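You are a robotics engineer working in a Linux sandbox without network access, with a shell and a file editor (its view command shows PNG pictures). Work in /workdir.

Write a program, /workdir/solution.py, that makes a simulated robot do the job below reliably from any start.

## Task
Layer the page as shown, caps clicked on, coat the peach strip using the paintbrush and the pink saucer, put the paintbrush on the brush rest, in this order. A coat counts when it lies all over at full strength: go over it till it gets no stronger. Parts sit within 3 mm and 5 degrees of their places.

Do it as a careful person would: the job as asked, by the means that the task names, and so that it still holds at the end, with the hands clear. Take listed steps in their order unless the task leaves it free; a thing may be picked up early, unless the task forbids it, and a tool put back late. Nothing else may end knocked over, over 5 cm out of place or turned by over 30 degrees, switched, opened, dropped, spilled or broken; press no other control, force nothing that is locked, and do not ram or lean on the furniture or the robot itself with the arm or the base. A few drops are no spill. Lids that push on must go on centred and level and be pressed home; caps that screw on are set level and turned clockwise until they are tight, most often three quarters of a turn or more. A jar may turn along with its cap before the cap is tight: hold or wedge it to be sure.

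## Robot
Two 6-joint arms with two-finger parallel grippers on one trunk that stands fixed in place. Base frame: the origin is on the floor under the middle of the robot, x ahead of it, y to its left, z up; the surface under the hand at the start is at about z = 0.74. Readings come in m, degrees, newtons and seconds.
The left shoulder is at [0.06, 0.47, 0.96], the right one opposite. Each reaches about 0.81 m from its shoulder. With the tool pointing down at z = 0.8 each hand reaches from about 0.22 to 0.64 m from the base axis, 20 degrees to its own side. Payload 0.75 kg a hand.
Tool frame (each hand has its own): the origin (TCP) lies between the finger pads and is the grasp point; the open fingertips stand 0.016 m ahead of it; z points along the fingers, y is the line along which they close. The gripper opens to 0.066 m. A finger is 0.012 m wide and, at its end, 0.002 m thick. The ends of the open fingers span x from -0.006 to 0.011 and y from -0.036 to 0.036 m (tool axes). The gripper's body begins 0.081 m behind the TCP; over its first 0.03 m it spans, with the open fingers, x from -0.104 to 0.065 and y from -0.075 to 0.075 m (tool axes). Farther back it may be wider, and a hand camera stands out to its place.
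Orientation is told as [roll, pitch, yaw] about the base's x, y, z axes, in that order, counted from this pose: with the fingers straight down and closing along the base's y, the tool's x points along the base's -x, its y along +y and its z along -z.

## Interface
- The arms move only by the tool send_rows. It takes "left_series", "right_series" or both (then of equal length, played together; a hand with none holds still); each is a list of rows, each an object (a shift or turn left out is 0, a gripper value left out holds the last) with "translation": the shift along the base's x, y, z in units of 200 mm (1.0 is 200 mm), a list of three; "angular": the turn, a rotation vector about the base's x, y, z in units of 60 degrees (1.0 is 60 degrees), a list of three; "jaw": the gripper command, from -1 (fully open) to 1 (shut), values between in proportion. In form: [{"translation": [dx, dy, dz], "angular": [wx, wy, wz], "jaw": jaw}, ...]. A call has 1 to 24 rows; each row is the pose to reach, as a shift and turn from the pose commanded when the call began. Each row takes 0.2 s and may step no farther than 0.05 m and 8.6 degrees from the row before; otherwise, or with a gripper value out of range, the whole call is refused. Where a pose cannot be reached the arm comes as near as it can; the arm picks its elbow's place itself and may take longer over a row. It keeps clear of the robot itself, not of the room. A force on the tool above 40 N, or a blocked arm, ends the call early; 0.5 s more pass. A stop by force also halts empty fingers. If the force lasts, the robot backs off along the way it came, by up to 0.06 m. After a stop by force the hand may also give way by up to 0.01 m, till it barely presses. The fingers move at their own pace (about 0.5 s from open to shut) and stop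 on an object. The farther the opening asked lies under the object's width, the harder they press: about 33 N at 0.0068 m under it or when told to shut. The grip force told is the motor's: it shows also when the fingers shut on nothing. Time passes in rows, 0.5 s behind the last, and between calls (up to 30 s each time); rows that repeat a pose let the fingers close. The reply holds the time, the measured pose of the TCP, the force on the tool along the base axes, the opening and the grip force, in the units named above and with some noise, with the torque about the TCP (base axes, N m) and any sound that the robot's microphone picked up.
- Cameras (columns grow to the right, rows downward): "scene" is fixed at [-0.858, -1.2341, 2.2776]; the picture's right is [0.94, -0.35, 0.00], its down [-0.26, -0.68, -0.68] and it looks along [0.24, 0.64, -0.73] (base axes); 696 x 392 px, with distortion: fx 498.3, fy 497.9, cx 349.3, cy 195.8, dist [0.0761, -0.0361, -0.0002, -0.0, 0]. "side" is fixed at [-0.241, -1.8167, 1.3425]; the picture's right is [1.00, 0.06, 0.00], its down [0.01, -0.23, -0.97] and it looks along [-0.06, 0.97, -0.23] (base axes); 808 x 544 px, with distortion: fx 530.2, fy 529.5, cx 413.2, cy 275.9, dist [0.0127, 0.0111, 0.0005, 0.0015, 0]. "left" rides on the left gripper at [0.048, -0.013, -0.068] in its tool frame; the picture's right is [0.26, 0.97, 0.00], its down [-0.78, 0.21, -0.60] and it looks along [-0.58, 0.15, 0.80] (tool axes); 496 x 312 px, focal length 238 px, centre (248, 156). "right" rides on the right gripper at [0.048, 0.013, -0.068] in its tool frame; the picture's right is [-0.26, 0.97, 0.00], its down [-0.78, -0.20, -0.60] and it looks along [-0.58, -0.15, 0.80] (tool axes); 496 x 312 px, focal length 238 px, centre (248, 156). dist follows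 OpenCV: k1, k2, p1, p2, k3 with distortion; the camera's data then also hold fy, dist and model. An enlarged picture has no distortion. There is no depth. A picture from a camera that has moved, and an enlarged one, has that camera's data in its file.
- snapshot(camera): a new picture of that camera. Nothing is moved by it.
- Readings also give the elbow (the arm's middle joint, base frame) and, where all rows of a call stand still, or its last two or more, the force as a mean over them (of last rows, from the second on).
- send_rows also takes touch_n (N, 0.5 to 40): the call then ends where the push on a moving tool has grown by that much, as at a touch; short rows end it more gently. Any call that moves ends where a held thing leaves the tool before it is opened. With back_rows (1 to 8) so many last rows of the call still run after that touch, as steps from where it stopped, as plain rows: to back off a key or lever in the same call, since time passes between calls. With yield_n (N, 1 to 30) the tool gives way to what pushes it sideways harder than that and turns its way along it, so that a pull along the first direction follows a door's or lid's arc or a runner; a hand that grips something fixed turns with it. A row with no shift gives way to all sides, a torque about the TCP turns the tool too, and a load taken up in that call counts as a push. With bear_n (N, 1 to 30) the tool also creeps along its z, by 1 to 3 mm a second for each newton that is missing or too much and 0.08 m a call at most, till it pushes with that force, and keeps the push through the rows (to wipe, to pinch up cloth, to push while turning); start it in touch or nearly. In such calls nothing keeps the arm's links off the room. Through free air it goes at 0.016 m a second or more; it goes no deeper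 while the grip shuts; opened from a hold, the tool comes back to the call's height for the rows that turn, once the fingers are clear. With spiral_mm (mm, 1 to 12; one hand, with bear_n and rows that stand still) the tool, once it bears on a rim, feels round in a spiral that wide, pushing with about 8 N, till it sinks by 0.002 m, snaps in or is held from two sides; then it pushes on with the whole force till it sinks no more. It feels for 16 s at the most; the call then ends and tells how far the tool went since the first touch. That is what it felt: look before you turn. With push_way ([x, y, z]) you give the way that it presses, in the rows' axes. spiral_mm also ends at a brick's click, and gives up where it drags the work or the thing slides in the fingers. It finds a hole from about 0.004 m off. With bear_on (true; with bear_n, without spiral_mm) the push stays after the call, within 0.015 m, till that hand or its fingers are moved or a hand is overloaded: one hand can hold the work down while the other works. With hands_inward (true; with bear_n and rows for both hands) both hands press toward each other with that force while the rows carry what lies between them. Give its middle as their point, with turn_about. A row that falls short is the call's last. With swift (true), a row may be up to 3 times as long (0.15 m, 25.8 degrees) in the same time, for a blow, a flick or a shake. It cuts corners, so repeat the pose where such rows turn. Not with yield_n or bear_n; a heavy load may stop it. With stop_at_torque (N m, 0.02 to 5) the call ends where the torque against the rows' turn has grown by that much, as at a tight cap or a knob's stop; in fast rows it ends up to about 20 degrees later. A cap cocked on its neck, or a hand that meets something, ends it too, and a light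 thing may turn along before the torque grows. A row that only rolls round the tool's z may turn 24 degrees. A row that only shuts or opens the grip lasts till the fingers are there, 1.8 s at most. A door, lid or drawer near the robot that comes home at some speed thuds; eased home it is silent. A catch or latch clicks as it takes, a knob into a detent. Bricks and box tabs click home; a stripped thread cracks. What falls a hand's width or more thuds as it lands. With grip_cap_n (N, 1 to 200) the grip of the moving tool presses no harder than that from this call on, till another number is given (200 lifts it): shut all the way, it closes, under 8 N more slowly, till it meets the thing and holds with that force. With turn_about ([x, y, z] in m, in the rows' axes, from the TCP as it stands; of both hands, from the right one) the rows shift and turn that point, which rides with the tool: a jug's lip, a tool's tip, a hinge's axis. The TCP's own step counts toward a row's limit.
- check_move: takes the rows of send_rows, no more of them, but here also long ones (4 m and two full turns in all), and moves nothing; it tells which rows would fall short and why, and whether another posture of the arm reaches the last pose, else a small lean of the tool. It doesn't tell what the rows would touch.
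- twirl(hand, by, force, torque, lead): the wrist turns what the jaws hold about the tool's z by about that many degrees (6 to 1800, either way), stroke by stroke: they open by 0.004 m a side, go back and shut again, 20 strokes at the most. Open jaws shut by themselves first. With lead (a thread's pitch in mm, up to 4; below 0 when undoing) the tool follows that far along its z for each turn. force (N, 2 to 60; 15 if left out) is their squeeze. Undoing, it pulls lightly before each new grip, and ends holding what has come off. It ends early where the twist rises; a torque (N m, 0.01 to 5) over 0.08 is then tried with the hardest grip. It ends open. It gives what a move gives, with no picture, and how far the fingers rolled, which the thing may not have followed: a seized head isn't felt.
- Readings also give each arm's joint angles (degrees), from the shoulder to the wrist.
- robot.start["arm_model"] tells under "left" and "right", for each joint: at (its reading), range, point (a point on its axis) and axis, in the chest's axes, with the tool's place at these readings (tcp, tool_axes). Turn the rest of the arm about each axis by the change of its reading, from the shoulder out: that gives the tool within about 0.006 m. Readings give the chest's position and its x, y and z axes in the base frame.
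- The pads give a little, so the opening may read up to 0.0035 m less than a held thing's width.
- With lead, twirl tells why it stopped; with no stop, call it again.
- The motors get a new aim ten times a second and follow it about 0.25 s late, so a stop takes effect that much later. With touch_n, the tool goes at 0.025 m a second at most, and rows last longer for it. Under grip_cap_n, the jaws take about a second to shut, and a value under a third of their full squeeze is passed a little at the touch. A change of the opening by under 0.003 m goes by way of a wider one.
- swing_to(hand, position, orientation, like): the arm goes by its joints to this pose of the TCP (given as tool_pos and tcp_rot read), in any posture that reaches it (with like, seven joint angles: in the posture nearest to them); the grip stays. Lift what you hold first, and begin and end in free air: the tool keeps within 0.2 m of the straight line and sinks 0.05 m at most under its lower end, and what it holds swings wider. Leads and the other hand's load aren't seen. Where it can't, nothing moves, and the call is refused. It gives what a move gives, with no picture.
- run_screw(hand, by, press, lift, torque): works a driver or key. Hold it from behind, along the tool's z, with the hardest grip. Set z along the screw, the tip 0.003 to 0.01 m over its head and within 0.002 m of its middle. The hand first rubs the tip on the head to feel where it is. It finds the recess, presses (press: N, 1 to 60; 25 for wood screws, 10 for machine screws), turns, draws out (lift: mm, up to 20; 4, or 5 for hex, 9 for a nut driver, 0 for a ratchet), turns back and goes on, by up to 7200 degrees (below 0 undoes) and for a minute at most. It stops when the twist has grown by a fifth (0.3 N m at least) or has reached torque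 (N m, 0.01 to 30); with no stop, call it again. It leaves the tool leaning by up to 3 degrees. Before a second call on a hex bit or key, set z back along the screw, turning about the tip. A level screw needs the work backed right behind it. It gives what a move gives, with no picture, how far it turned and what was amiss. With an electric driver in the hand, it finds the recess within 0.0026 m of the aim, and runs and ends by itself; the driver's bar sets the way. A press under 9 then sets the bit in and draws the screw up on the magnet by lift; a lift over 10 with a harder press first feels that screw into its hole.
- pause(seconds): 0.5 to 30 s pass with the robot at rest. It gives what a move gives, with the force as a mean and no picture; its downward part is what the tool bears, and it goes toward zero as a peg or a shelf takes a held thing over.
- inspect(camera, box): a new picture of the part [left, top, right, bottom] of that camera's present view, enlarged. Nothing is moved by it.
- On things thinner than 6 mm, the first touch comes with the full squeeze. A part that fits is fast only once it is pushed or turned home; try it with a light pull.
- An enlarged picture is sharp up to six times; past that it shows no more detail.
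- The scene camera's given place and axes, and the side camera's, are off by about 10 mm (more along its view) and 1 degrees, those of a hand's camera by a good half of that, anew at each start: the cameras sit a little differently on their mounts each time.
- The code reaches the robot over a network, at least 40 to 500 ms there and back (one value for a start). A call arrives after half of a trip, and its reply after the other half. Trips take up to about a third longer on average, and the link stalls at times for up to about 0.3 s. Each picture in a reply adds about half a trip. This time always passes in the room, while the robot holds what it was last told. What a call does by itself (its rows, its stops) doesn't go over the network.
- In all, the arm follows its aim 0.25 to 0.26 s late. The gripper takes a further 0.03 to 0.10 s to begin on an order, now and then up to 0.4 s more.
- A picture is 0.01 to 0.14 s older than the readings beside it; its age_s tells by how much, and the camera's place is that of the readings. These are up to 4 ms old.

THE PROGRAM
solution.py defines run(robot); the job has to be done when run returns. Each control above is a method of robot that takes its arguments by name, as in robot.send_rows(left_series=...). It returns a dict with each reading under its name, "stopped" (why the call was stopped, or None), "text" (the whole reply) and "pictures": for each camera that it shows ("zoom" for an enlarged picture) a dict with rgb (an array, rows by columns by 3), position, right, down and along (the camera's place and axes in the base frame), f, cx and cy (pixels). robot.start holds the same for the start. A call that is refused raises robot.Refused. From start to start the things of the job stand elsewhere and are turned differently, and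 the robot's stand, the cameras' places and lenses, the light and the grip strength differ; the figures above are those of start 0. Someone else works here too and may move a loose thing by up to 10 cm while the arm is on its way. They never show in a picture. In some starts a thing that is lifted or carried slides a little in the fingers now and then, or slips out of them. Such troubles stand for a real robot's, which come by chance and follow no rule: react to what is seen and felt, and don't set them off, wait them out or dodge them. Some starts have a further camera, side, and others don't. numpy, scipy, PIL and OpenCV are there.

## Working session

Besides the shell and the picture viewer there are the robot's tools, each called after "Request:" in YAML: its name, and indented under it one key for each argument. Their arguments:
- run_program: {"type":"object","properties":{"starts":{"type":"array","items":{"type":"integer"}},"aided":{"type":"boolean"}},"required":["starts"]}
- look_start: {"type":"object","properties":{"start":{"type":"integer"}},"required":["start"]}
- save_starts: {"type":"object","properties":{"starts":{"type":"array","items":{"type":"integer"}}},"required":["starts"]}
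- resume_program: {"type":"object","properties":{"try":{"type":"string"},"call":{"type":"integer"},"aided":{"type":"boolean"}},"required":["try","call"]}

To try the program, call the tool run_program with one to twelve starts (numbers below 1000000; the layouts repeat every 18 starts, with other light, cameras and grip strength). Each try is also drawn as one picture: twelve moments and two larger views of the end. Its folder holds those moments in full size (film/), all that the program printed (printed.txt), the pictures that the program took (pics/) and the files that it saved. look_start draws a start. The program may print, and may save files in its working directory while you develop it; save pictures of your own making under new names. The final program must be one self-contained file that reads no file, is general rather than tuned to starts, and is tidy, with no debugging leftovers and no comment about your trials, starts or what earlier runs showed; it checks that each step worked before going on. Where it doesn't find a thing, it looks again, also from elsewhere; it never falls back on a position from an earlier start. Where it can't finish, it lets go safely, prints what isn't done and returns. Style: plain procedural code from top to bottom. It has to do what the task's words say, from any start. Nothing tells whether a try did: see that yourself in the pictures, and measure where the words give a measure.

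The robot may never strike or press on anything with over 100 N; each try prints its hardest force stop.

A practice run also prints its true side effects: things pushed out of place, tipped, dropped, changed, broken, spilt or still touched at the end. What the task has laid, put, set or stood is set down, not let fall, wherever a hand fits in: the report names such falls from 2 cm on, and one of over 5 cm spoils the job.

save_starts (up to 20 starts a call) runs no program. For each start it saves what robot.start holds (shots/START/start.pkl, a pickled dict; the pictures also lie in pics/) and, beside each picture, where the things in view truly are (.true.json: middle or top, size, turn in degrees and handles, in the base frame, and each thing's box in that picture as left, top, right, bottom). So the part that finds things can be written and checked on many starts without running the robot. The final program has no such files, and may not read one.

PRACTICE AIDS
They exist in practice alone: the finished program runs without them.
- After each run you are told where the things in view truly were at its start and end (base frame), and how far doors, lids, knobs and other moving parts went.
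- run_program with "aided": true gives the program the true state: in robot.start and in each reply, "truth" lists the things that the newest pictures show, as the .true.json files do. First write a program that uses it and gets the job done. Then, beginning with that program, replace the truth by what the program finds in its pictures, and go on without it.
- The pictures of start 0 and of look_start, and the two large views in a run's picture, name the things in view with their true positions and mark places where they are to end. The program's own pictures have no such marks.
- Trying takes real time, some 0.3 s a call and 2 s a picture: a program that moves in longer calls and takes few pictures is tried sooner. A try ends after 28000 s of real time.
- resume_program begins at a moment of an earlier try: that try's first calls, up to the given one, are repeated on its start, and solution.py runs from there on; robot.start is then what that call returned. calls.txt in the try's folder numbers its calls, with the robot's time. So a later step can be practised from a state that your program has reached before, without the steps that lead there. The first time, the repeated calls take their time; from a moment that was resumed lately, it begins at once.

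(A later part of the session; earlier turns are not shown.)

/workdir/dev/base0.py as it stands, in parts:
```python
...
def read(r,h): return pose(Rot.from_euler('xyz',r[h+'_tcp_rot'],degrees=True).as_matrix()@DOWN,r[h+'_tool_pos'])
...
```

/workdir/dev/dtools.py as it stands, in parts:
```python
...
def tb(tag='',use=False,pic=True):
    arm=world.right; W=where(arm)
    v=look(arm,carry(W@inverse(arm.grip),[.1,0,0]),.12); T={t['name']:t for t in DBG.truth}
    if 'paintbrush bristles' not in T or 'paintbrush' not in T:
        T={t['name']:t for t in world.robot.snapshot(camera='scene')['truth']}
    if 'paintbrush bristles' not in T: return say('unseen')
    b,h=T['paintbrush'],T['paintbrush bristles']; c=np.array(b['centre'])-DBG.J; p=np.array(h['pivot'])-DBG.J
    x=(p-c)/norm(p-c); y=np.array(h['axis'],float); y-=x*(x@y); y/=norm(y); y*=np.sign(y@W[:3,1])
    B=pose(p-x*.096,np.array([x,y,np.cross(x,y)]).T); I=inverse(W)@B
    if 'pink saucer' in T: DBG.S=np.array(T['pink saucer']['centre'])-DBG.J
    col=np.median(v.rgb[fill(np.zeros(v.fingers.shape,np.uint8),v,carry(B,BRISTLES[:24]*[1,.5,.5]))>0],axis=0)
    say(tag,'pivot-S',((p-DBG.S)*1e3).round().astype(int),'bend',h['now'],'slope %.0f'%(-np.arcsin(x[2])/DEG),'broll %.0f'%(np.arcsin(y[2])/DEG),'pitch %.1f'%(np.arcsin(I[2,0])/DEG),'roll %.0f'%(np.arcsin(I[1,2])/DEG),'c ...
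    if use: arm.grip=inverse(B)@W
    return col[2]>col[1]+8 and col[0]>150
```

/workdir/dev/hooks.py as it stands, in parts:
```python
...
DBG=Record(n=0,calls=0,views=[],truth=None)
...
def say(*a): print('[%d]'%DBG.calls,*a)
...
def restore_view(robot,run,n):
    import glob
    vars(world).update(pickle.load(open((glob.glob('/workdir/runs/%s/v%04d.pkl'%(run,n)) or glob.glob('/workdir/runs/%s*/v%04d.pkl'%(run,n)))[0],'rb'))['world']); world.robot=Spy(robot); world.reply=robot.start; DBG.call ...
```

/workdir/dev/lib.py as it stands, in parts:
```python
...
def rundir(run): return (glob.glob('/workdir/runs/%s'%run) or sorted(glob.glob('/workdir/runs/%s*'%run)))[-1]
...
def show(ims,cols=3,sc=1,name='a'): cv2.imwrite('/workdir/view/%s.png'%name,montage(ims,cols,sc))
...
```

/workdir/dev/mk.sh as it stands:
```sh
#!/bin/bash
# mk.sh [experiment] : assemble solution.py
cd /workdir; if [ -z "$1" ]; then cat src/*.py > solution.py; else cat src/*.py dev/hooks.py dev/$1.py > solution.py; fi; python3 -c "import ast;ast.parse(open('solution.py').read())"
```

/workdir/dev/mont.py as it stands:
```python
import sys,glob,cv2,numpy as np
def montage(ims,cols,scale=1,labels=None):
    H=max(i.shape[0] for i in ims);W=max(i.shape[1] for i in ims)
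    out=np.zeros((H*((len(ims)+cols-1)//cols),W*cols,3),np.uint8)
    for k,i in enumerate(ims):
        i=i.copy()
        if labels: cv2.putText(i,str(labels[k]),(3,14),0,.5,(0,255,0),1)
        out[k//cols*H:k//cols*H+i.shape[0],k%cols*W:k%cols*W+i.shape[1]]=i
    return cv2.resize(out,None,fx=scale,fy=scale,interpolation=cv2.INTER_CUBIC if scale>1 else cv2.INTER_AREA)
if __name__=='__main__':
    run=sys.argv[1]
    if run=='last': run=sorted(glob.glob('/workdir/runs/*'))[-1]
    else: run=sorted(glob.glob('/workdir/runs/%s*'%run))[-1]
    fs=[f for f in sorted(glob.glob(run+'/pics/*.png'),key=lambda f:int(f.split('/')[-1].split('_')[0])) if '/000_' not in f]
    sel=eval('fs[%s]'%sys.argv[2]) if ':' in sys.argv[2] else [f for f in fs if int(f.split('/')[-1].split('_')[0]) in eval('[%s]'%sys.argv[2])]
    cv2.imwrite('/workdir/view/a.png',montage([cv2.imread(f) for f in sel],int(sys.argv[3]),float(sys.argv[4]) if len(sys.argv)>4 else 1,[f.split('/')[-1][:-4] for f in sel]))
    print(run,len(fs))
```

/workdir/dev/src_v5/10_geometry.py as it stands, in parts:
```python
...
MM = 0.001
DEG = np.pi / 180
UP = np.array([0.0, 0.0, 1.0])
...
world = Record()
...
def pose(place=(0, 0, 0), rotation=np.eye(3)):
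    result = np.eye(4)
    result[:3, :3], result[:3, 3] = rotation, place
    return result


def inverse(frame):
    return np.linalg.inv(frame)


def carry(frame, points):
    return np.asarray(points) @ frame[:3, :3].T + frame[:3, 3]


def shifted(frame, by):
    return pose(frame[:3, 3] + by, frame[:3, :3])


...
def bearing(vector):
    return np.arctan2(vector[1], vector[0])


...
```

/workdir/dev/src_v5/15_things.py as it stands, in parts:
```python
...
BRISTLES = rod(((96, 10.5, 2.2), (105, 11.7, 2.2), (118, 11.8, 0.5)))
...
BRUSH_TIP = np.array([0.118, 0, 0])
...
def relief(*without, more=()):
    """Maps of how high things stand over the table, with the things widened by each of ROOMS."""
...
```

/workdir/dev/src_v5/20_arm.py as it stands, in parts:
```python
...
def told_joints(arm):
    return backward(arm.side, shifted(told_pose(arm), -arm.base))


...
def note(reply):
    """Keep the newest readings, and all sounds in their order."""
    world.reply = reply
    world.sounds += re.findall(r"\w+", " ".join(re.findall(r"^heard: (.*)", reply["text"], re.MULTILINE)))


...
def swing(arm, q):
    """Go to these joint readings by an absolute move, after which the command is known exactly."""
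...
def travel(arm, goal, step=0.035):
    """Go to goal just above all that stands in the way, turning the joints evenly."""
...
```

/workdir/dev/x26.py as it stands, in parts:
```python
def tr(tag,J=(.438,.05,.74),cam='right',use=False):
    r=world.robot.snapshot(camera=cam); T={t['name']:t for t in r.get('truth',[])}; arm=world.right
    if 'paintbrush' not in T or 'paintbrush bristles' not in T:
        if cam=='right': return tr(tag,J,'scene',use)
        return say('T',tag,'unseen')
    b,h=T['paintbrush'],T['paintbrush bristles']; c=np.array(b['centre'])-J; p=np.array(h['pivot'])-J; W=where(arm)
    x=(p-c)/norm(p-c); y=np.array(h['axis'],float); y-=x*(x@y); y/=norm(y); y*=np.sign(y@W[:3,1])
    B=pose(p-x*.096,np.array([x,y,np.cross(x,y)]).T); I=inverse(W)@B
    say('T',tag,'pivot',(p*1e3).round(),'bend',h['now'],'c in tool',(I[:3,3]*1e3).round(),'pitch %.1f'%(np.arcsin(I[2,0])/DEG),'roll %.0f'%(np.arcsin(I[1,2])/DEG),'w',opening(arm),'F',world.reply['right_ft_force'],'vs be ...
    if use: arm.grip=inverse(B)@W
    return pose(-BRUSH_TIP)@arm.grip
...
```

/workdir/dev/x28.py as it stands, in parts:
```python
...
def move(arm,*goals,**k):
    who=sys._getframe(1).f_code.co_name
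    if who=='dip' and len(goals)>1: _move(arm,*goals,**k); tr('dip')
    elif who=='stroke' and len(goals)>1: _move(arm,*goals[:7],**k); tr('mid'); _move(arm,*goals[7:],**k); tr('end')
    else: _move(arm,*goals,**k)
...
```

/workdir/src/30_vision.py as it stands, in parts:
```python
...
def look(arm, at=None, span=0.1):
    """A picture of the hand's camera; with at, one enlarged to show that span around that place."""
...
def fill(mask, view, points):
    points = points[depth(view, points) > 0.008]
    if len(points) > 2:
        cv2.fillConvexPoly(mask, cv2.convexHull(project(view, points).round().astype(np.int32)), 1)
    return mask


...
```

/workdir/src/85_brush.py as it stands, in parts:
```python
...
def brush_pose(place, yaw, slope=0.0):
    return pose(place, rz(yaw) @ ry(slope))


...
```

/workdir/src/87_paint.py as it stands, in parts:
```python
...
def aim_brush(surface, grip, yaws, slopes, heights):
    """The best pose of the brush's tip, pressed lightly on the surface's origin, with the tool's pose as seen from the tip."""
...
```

Request:
resume_program:
  try: "059_start1"
  call: 345
  aided: true

```text
start 1: the program ran to its end; ended at 570 s after 32 calls; force stops 0; side effects: page brush is still touched; picture: runs/061_start1/film.png
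truly, at the start (base frame, m): blue strip middle [0.49, 0.225, 0.763], turned -90.0 degrees; blue strip middle [0.49, -0.15, 0.763], turned -90.0 degrees; black strip middle [0.49, 0.305, 0.763], turned -90.0 degrees; black strip middle [0.49, 0.375, 0.763], turned -90.0 degrees; peach strip middle [0.49, 0.138, 0.763], turned -90.0 degrees; post cap middle [0.586, -0.211, 0.755], turned -135.0 degrees; post cap middle [0.389, -0.484, 0.746], turned 69.0 degrees; post cap middle [0.322, -0.239, 0.746], turned -135.0 degrees; post cap middle [0.589, -0.256, 0.755], turned -31.0 degrees; post cap middle [0.333, -0.177, 0.747], turned -97.0 degrees; paintbrush middle [0.467, -0.235, 0.77], turned 0.0 degrees; pink saucer middle [0.575, -0.388, 0.755], turned -132.0 degrees; brush rest top [0.465, -0.235, 0.765], turned 90.0 degrees; journal with brass posts middle [0.49, 0.0, 0.765], turned -90.0 degrees; brown work board middle [0.49, 0.0, 0.755], turned -90.0 degrees; paintbrush bristles middle [0.572, -0.235, 0.771], turned to 0.1 degrees (shut -45.0, open 45.0)
truly, at the end (base frame, m): blue strip middle [0.488, 0.039, 0.763], turned -90.0 degrees; blue strip middle [0.489, -0.041, 0.763], turned -90.0 degrees; black strip middle [0.488, 0.039, 0.767], turned -90.0 degrees; black strip middle [0.488, -0.041, 0.767], turned -90.0 degrees; peach strip middle [0.488, -0.002, 0.771], turned -90.0 degrees; post cap middle [0.403, -0.041, 0.776], turned -140.0 degrees; post cap middle [0.575, -0.041, 0.776], turned -174.0 degrees; post cap middle [0.575, 0.039, 0.776], turned 132.0 degrees; post cap middle [0.575, -0.001, 0.78], turned -89.0 degrees; post cap middle [0.403, 0.039, 0.776], turned 109.0 degrees; post cap middle [0.403, -0.001, 0.78], turned -163.0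 degrees; paintbrush middle [0.475, -0.404, 0.854], turned 9.0 degrees; pink saucer middle [0.575, -0.388, 0.755], turned -132.0 degrees; brush rest top [0.465, -0.235, 0.765], turned 90.0 degrees; paintbrush bristles middle [0.569, -0.389, 0.809], turned to 0.1 degrees (shut -45.0, open 45.0); journal with brass posts middle [0.489, -0.001, 0.765], turned -90.0 degrees
truly, parts that move: paintbrush bristles turns from -45 (shut) to 45 (open) degrees: 0.1 at the start, -17.5 to 0.1 on the way, 0.1 at the end
[347] pre pivot-S [-74 274  58] bend 0.1 slope 24 broll 1 pitch 36.7 roll -1 col [84 83 81] t 512
[350] pen -4 pivot-S [-20  -2  18] bend -0.2 slope 30 broll 0 pitch 37.2 roll -1 col [117 116 116] t 521
[352] pen 0 pivot-S [-19  -3  14] bend -10.7 slope 31 broll 0 pitch 37.3 roll -1 col [114 114 113] t 527
[354] pen 2 pivot-S [-18  -3  14] bend -12.4 slope 30 broll 0 pitch 36.7 roll -1 col [118 118 117] t 533
[356] pen 4 pivot-S [-18  -2  13] bend -14.9 slope 29 broll 1 pitch 36.3 roll -1 col [134 134 134] t 539
[358] pen 6 pivot-S [-17  -2  12] bend -14.8 slope 29 broll 1 pitch 36.1 roll -2 col [131 130 130] t 545
[360] pen 8 pivot-S [-16  -2  12] bend -14.6 slope 28 broll 1 pitch 35.3 roll -2 col [134 134 134] t 550
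[362] pen 10 pivot-S [-14  -1  12] bend -14.5 slope 28 broll 2 pitch 34.6 roll -2 col [134 135 134] t 556
[364] pen 12 pivot-S [-15  -2  13] bend -12.4 slope 26 broll 2 pitch 32.7 roll -3 col [143 144 144] t 562
[366] pen 14 pivot-S [-13  -2  12] bend -12.3 slope 26 broll 3 pitch 33.2 roll -4 col [139 140 140] t 568
[368] up pivot-S [-14  -2  57] bend 0.1 slope 26 broll 2 pitch 32.9 roll -3 col [109 110 110] t 570
```

```bash
cd /workdir/dev; ls ../runs/061_start1/pics | head -30; python3 - <<'E'
import glob,cv2,pickle,sys
from lib import *
ims=[]
for f in sorted(glob.glob('/workdir/runs/061_start1/v*.pkl'))[:9]:
    d=pickle.load(open(f,'rb')); im=d['picture']['rgb'][...,::-1].copy(); cv2.putText(im,f[-8:-4],(3,14),0,.5,(0,255,255),1); ims.append(im)
show(ims,3)
E
```

```text
390_zoom.json
390_zoom.png
392_zoom.json
392_zoom.png
396_zoom.json
396_zoom.png
399_zoom.json
399_zoom.png
402_zoom.json
402_zoom.png
406_zoom.json
406_zoom.png
409_zoom.json
409_zoom.png
412_zoom.json
412_zoom.png
415_zoom.json
415_zoom.png
418_zoom.json
418_zoom.png
422_zoom.json
422_zoom.png
424_zoom.json
424_zoom.png
```

View /workdir/view/a.png

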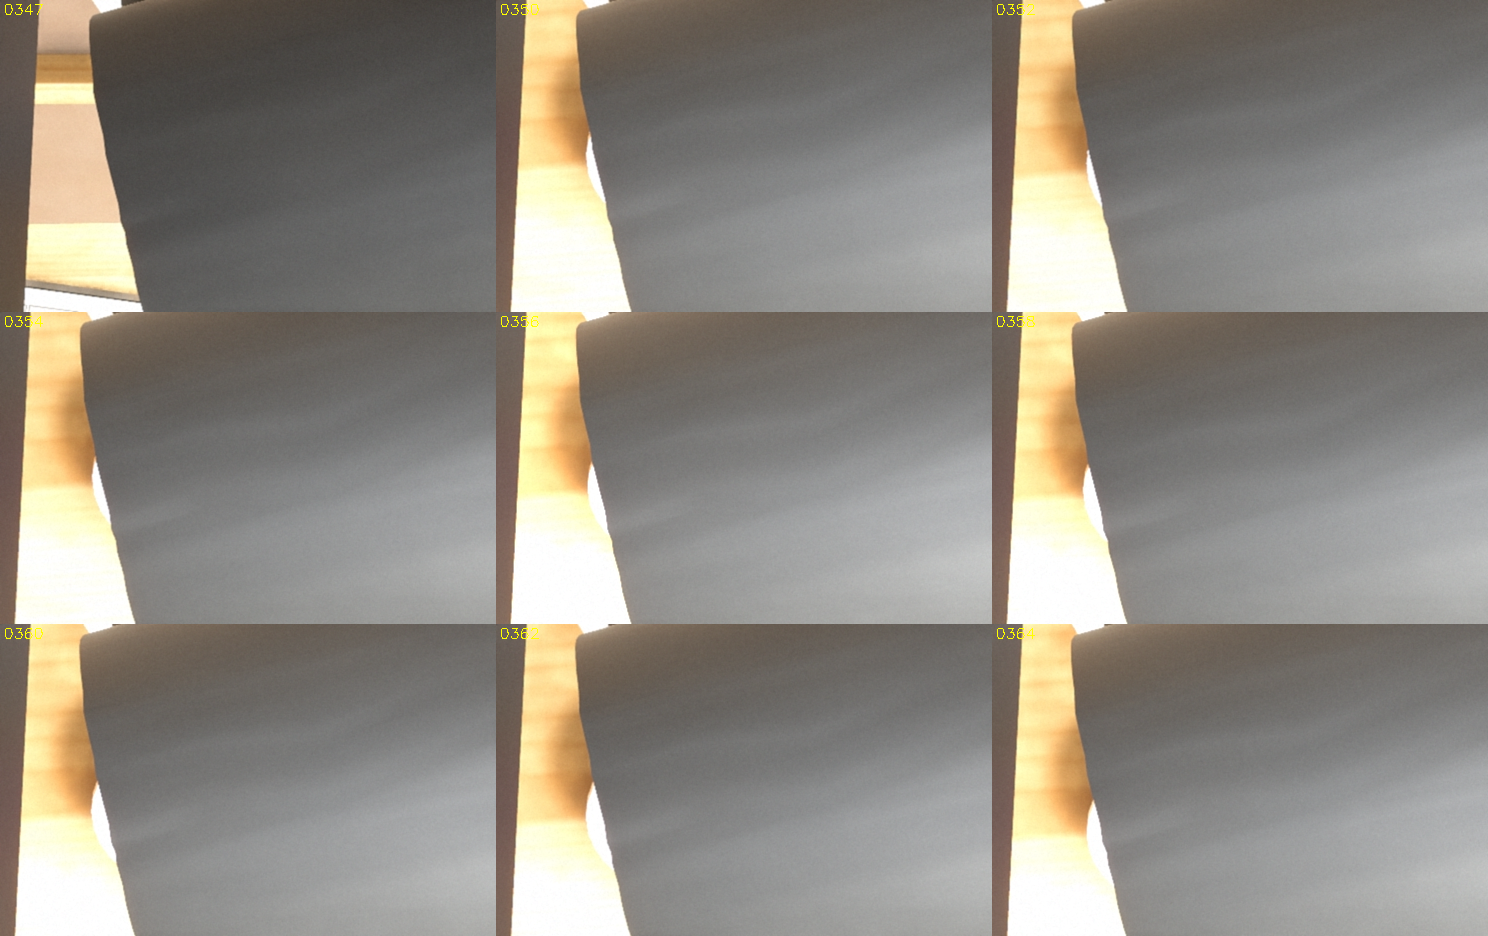

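```bash
cd /workdir/dev; python3 - <<'E'
s=open('dtools.py').read()
s=s.replace("v=look(arm,carry(W@inverse(arm.grip),[.1,0,0]),.12)","v=look(world.left,carry(W@inverse(arm.grip),[.1,0,0]),.12)")
s=s.replace("col=np.median(v.rgb[fill(np.zeros(v.fingers.shape,np.uint8),v,carry(B,BRISTLES[:24]*[1,.5,.5]))>0],axis=0)","col=np.array([np.sum((v.rgb[...,0]>1.7*v.rgb[...,1])&(v.rgb[...,2]<v.rgb[...,1])&(v.rgb[...,0]<150))])")
s=s.replace("return col[2]>col[1]+8 and col[0]>150","return col[0]<30").replace("'t %.0f'%world.reply['clock']","'F',world.reply['right_ft_force']")
open('dtools.py','w').write(s)
E
cat dtools.py > x30.py; cat >> x30.py <<'E'
def run(robot):
    restore_view(robot,'059_start1',345); arm=world.right; swing(arm,told_joints(arm)); DBG.J=(.489,-.001,.74); DBG.S=world.saucer.pose[:3,3]
    tb('pre',True); pool=DBG.S+[0,0,.005]
    aim=aim_brush(pose(pool),arm.grip,np.array([0,60,-60,90,-90,120,-120,150,-150,180]),(75,),relief(world.brush,world.saucer))
    say(bearing(aim.tip[:,0])/DEG,aim.score)
    tip=brush_pose(pool,bearing(aim.tip[:,0]),75*DEG); T=tip@pose(-BRUSH_TIP)@arm.grip
    travel(arm,shifted(T,.015*UP))
    for pen in (-6,-2,0,2,4,6,8,10,12):
        move(arm,shifted(T,-pen*MM*UP)); note(robot.pause(seconds=3))
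        tb('pen %d'%pen)
    move(arm,shifted(T,.03*UP)); tb('up')
E
./mk.sh x30; cat > t41.py <<'E'
import glob,cv2,pickle,sys
from lib import *
ims=[]
for f in sorted(glob.glob(rundir(sys.argv[1])+'/v*.pkl'))[:24]:
    d=pickle.load(open(f,'rb')); im=d['picture']['rgb'][...,::-1][30:282,100:396].copy(); cv2.putText(im,f[-8:-4],(3,14),0,.5,(0,255,255),1); ims.append(im)
show(ims,5)
E
```

```text
(no output)
```

Request:
resume_program:
  try: "059_start1"
  call: 345
  aided: true

```text
start 1: the program ran to its end; ended at 562 s after 32 calls; force stops 0; side effects: page brush is still touched; picture: runs/062_start1/film.png
truly, at the start (base frame, m): blue strip middle [0.49, 0.225, 0.763], turned -90.0 degrees; blue strip middle [0.49, -0.15, 0.763], turned -90.0 degrees; black strip middle [0.49, 0.305, 0.763], turned -90.0 degrees; black strip middle [0.49, 0.375, 0.763], turned -90.0 degrees; peach strip middle [0.49, 0.138, 0.763], turned -90.0 degrees; post cap middle [0.586, -0.211, 0.755], turned -135.0 degrees; post cap middle [0.389, -0.484, 0.746], turned 69.0 degrees; post cap middle [0.322, -0.239, 0.746], turned -135.0 degrees; post cap middle [0.589, -0.256, 0.755], turned -31.0 degrees; post cap middle [0.333, -0.177, 0.747], turned -97.0 degrees; paintbrush middle [0.467, -0.235, 0.77], turned 0.0 degrees; pink saucer middle [0.575, -0.388, 0.755], turned -132.0 degrees; brush rest top [0.465, -0.235, 0.765], turned 90.0 degrees; journal with brass posts middle [0.49, 0.0, 0.765], turned -90.0 degrees; brown work board middle [0.49, 0.0, 0.755], turned -90.0 degrees; paintbrush bristles middle [0.572, -0.235, 0.771], turned to 0.1 degrees (shut -45.0, open 45.0)
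truly, at the end (base frame, m): blue strip middle [0.488, 0.039, 0.763], turned -90.0 degrees; blue strip middle [0.489, -0.041, 0.763], turned -90.0 degrees; black strip middle [0.488, 0.039, 0.767], turned -90.0 degrees; black strip middle [0.488, -0.041, 0.767], turned -90.0 degrees; peach strip middle [0.488, -0.002, 0.771], turned -90.0 degrees; post cap middle [0.403, -0.041, 0.776], turned -140.0 degrees; post cap middle [0.575, -0.041, 0.776], turned -174.0 degrees; post cap middle [0.575, 0.039, 0.776], turned 132.0 degrees; post cap middle [0.575, -0.001, 0.78], turned -89.0 degrees; post cap middle [0.403, 0.039, 0.776], turned 109.0 degrees; post cap middle [0.403, -0.001, 0.78], turned -163.0 degrees; paintbrush middle [0.562, -0.362, 0.902], turned -62.0 degrees; pink saucer middle [0.575, -0.389, 0.755], turned -132.0 degrees; brush rest top [0.465, -0.235, 0.765], turned 90.0 degrees; paintbrush bristles middle [0.576, -0.39, 0.802], turned to 0.0 degrees (shut -45.0, open 45.0); journal with brass posts middle [0.489, -0.001, 0.765], turned -90.0 degrees
truly, parts that move: paintbrush bristles turns from -45 (shut) to 45 (open) degrees: 0.1 at the start, -38.6 to 0.1 on the way, 0 at the end
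[347] pre pivot-S [-74 274  58] bend 0.1 slope 24 broll 1 pitch 36.7 roll -1 col [3171] F [-0.2, -0.2, -0.1]
[347] -59.99999999999999 1.412700638427713
[350] pen -6 pivot-S [-1  5 33] bend 0.0 slope 75 broll 0 pitch 36.8 roll -1 col [1388] F [1.9, -0.5, -0.7]
[352] pen -2 pivot-S [-2  6 28] bend 0.0 slope 75 broll -0 pitch 36.9 roll -1 col [6] F [-2.3, 0.7, -1.0]
[354] pen 0 pivot-S [-2  7 27] bend -3.5 slope 75 broll 0 pitch 37.4 roll -1 col [0] F [0.6, 0.2, 1.1]
[356] pen 2 pivot-S [-3  9 25] bend -13.2 slope 76 broll -0 pitch 37.2 roll -1 col [7] F [2.0, 0.1, 1.0]
[358] pen 4 pivot-S [-2  8 24] bend -22.3 slope 75 broll -0 pitch 37.1 roll -1 col [0] F [0.4, 0.7, 1.5]
[360] pen 6 pivot-S [ 0  6 24] bend -18.7 slope 75 broll 0 pitch 36.8 roll -1 col [5] F [-0.7, -0.3, 1.6]
[362] pen 8 pivot-S [-1  9 22] bend -30.7 slope 75 broll 0 pitch 36.6 roll -1 col [12] F [-0.2, 0.8, 1.1]
[364] pen 10 pivot-S [ 0  7 19] bend -37.2 slope 74 broll 1 pitch 35.8 roll -2 col [1] F [3.3, 1.2, 1.3]
[366] pen 12 pivot-S [ 2  5 19] bend -36.4 slope 73 broll 1 pitch 35.4 roll -3 col [1] F [-3.7, -0.2, 1.4]
[368] up pivot-S [ 0  1 55] bend 0.0 slope 72 broll 0 pitch 34.2 roll -3 col [1] F [0.5, 0.1, -0.2]
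```

```bash
cd /workdir/dev; python3 t41.py 062
```

```text
(no output)
```

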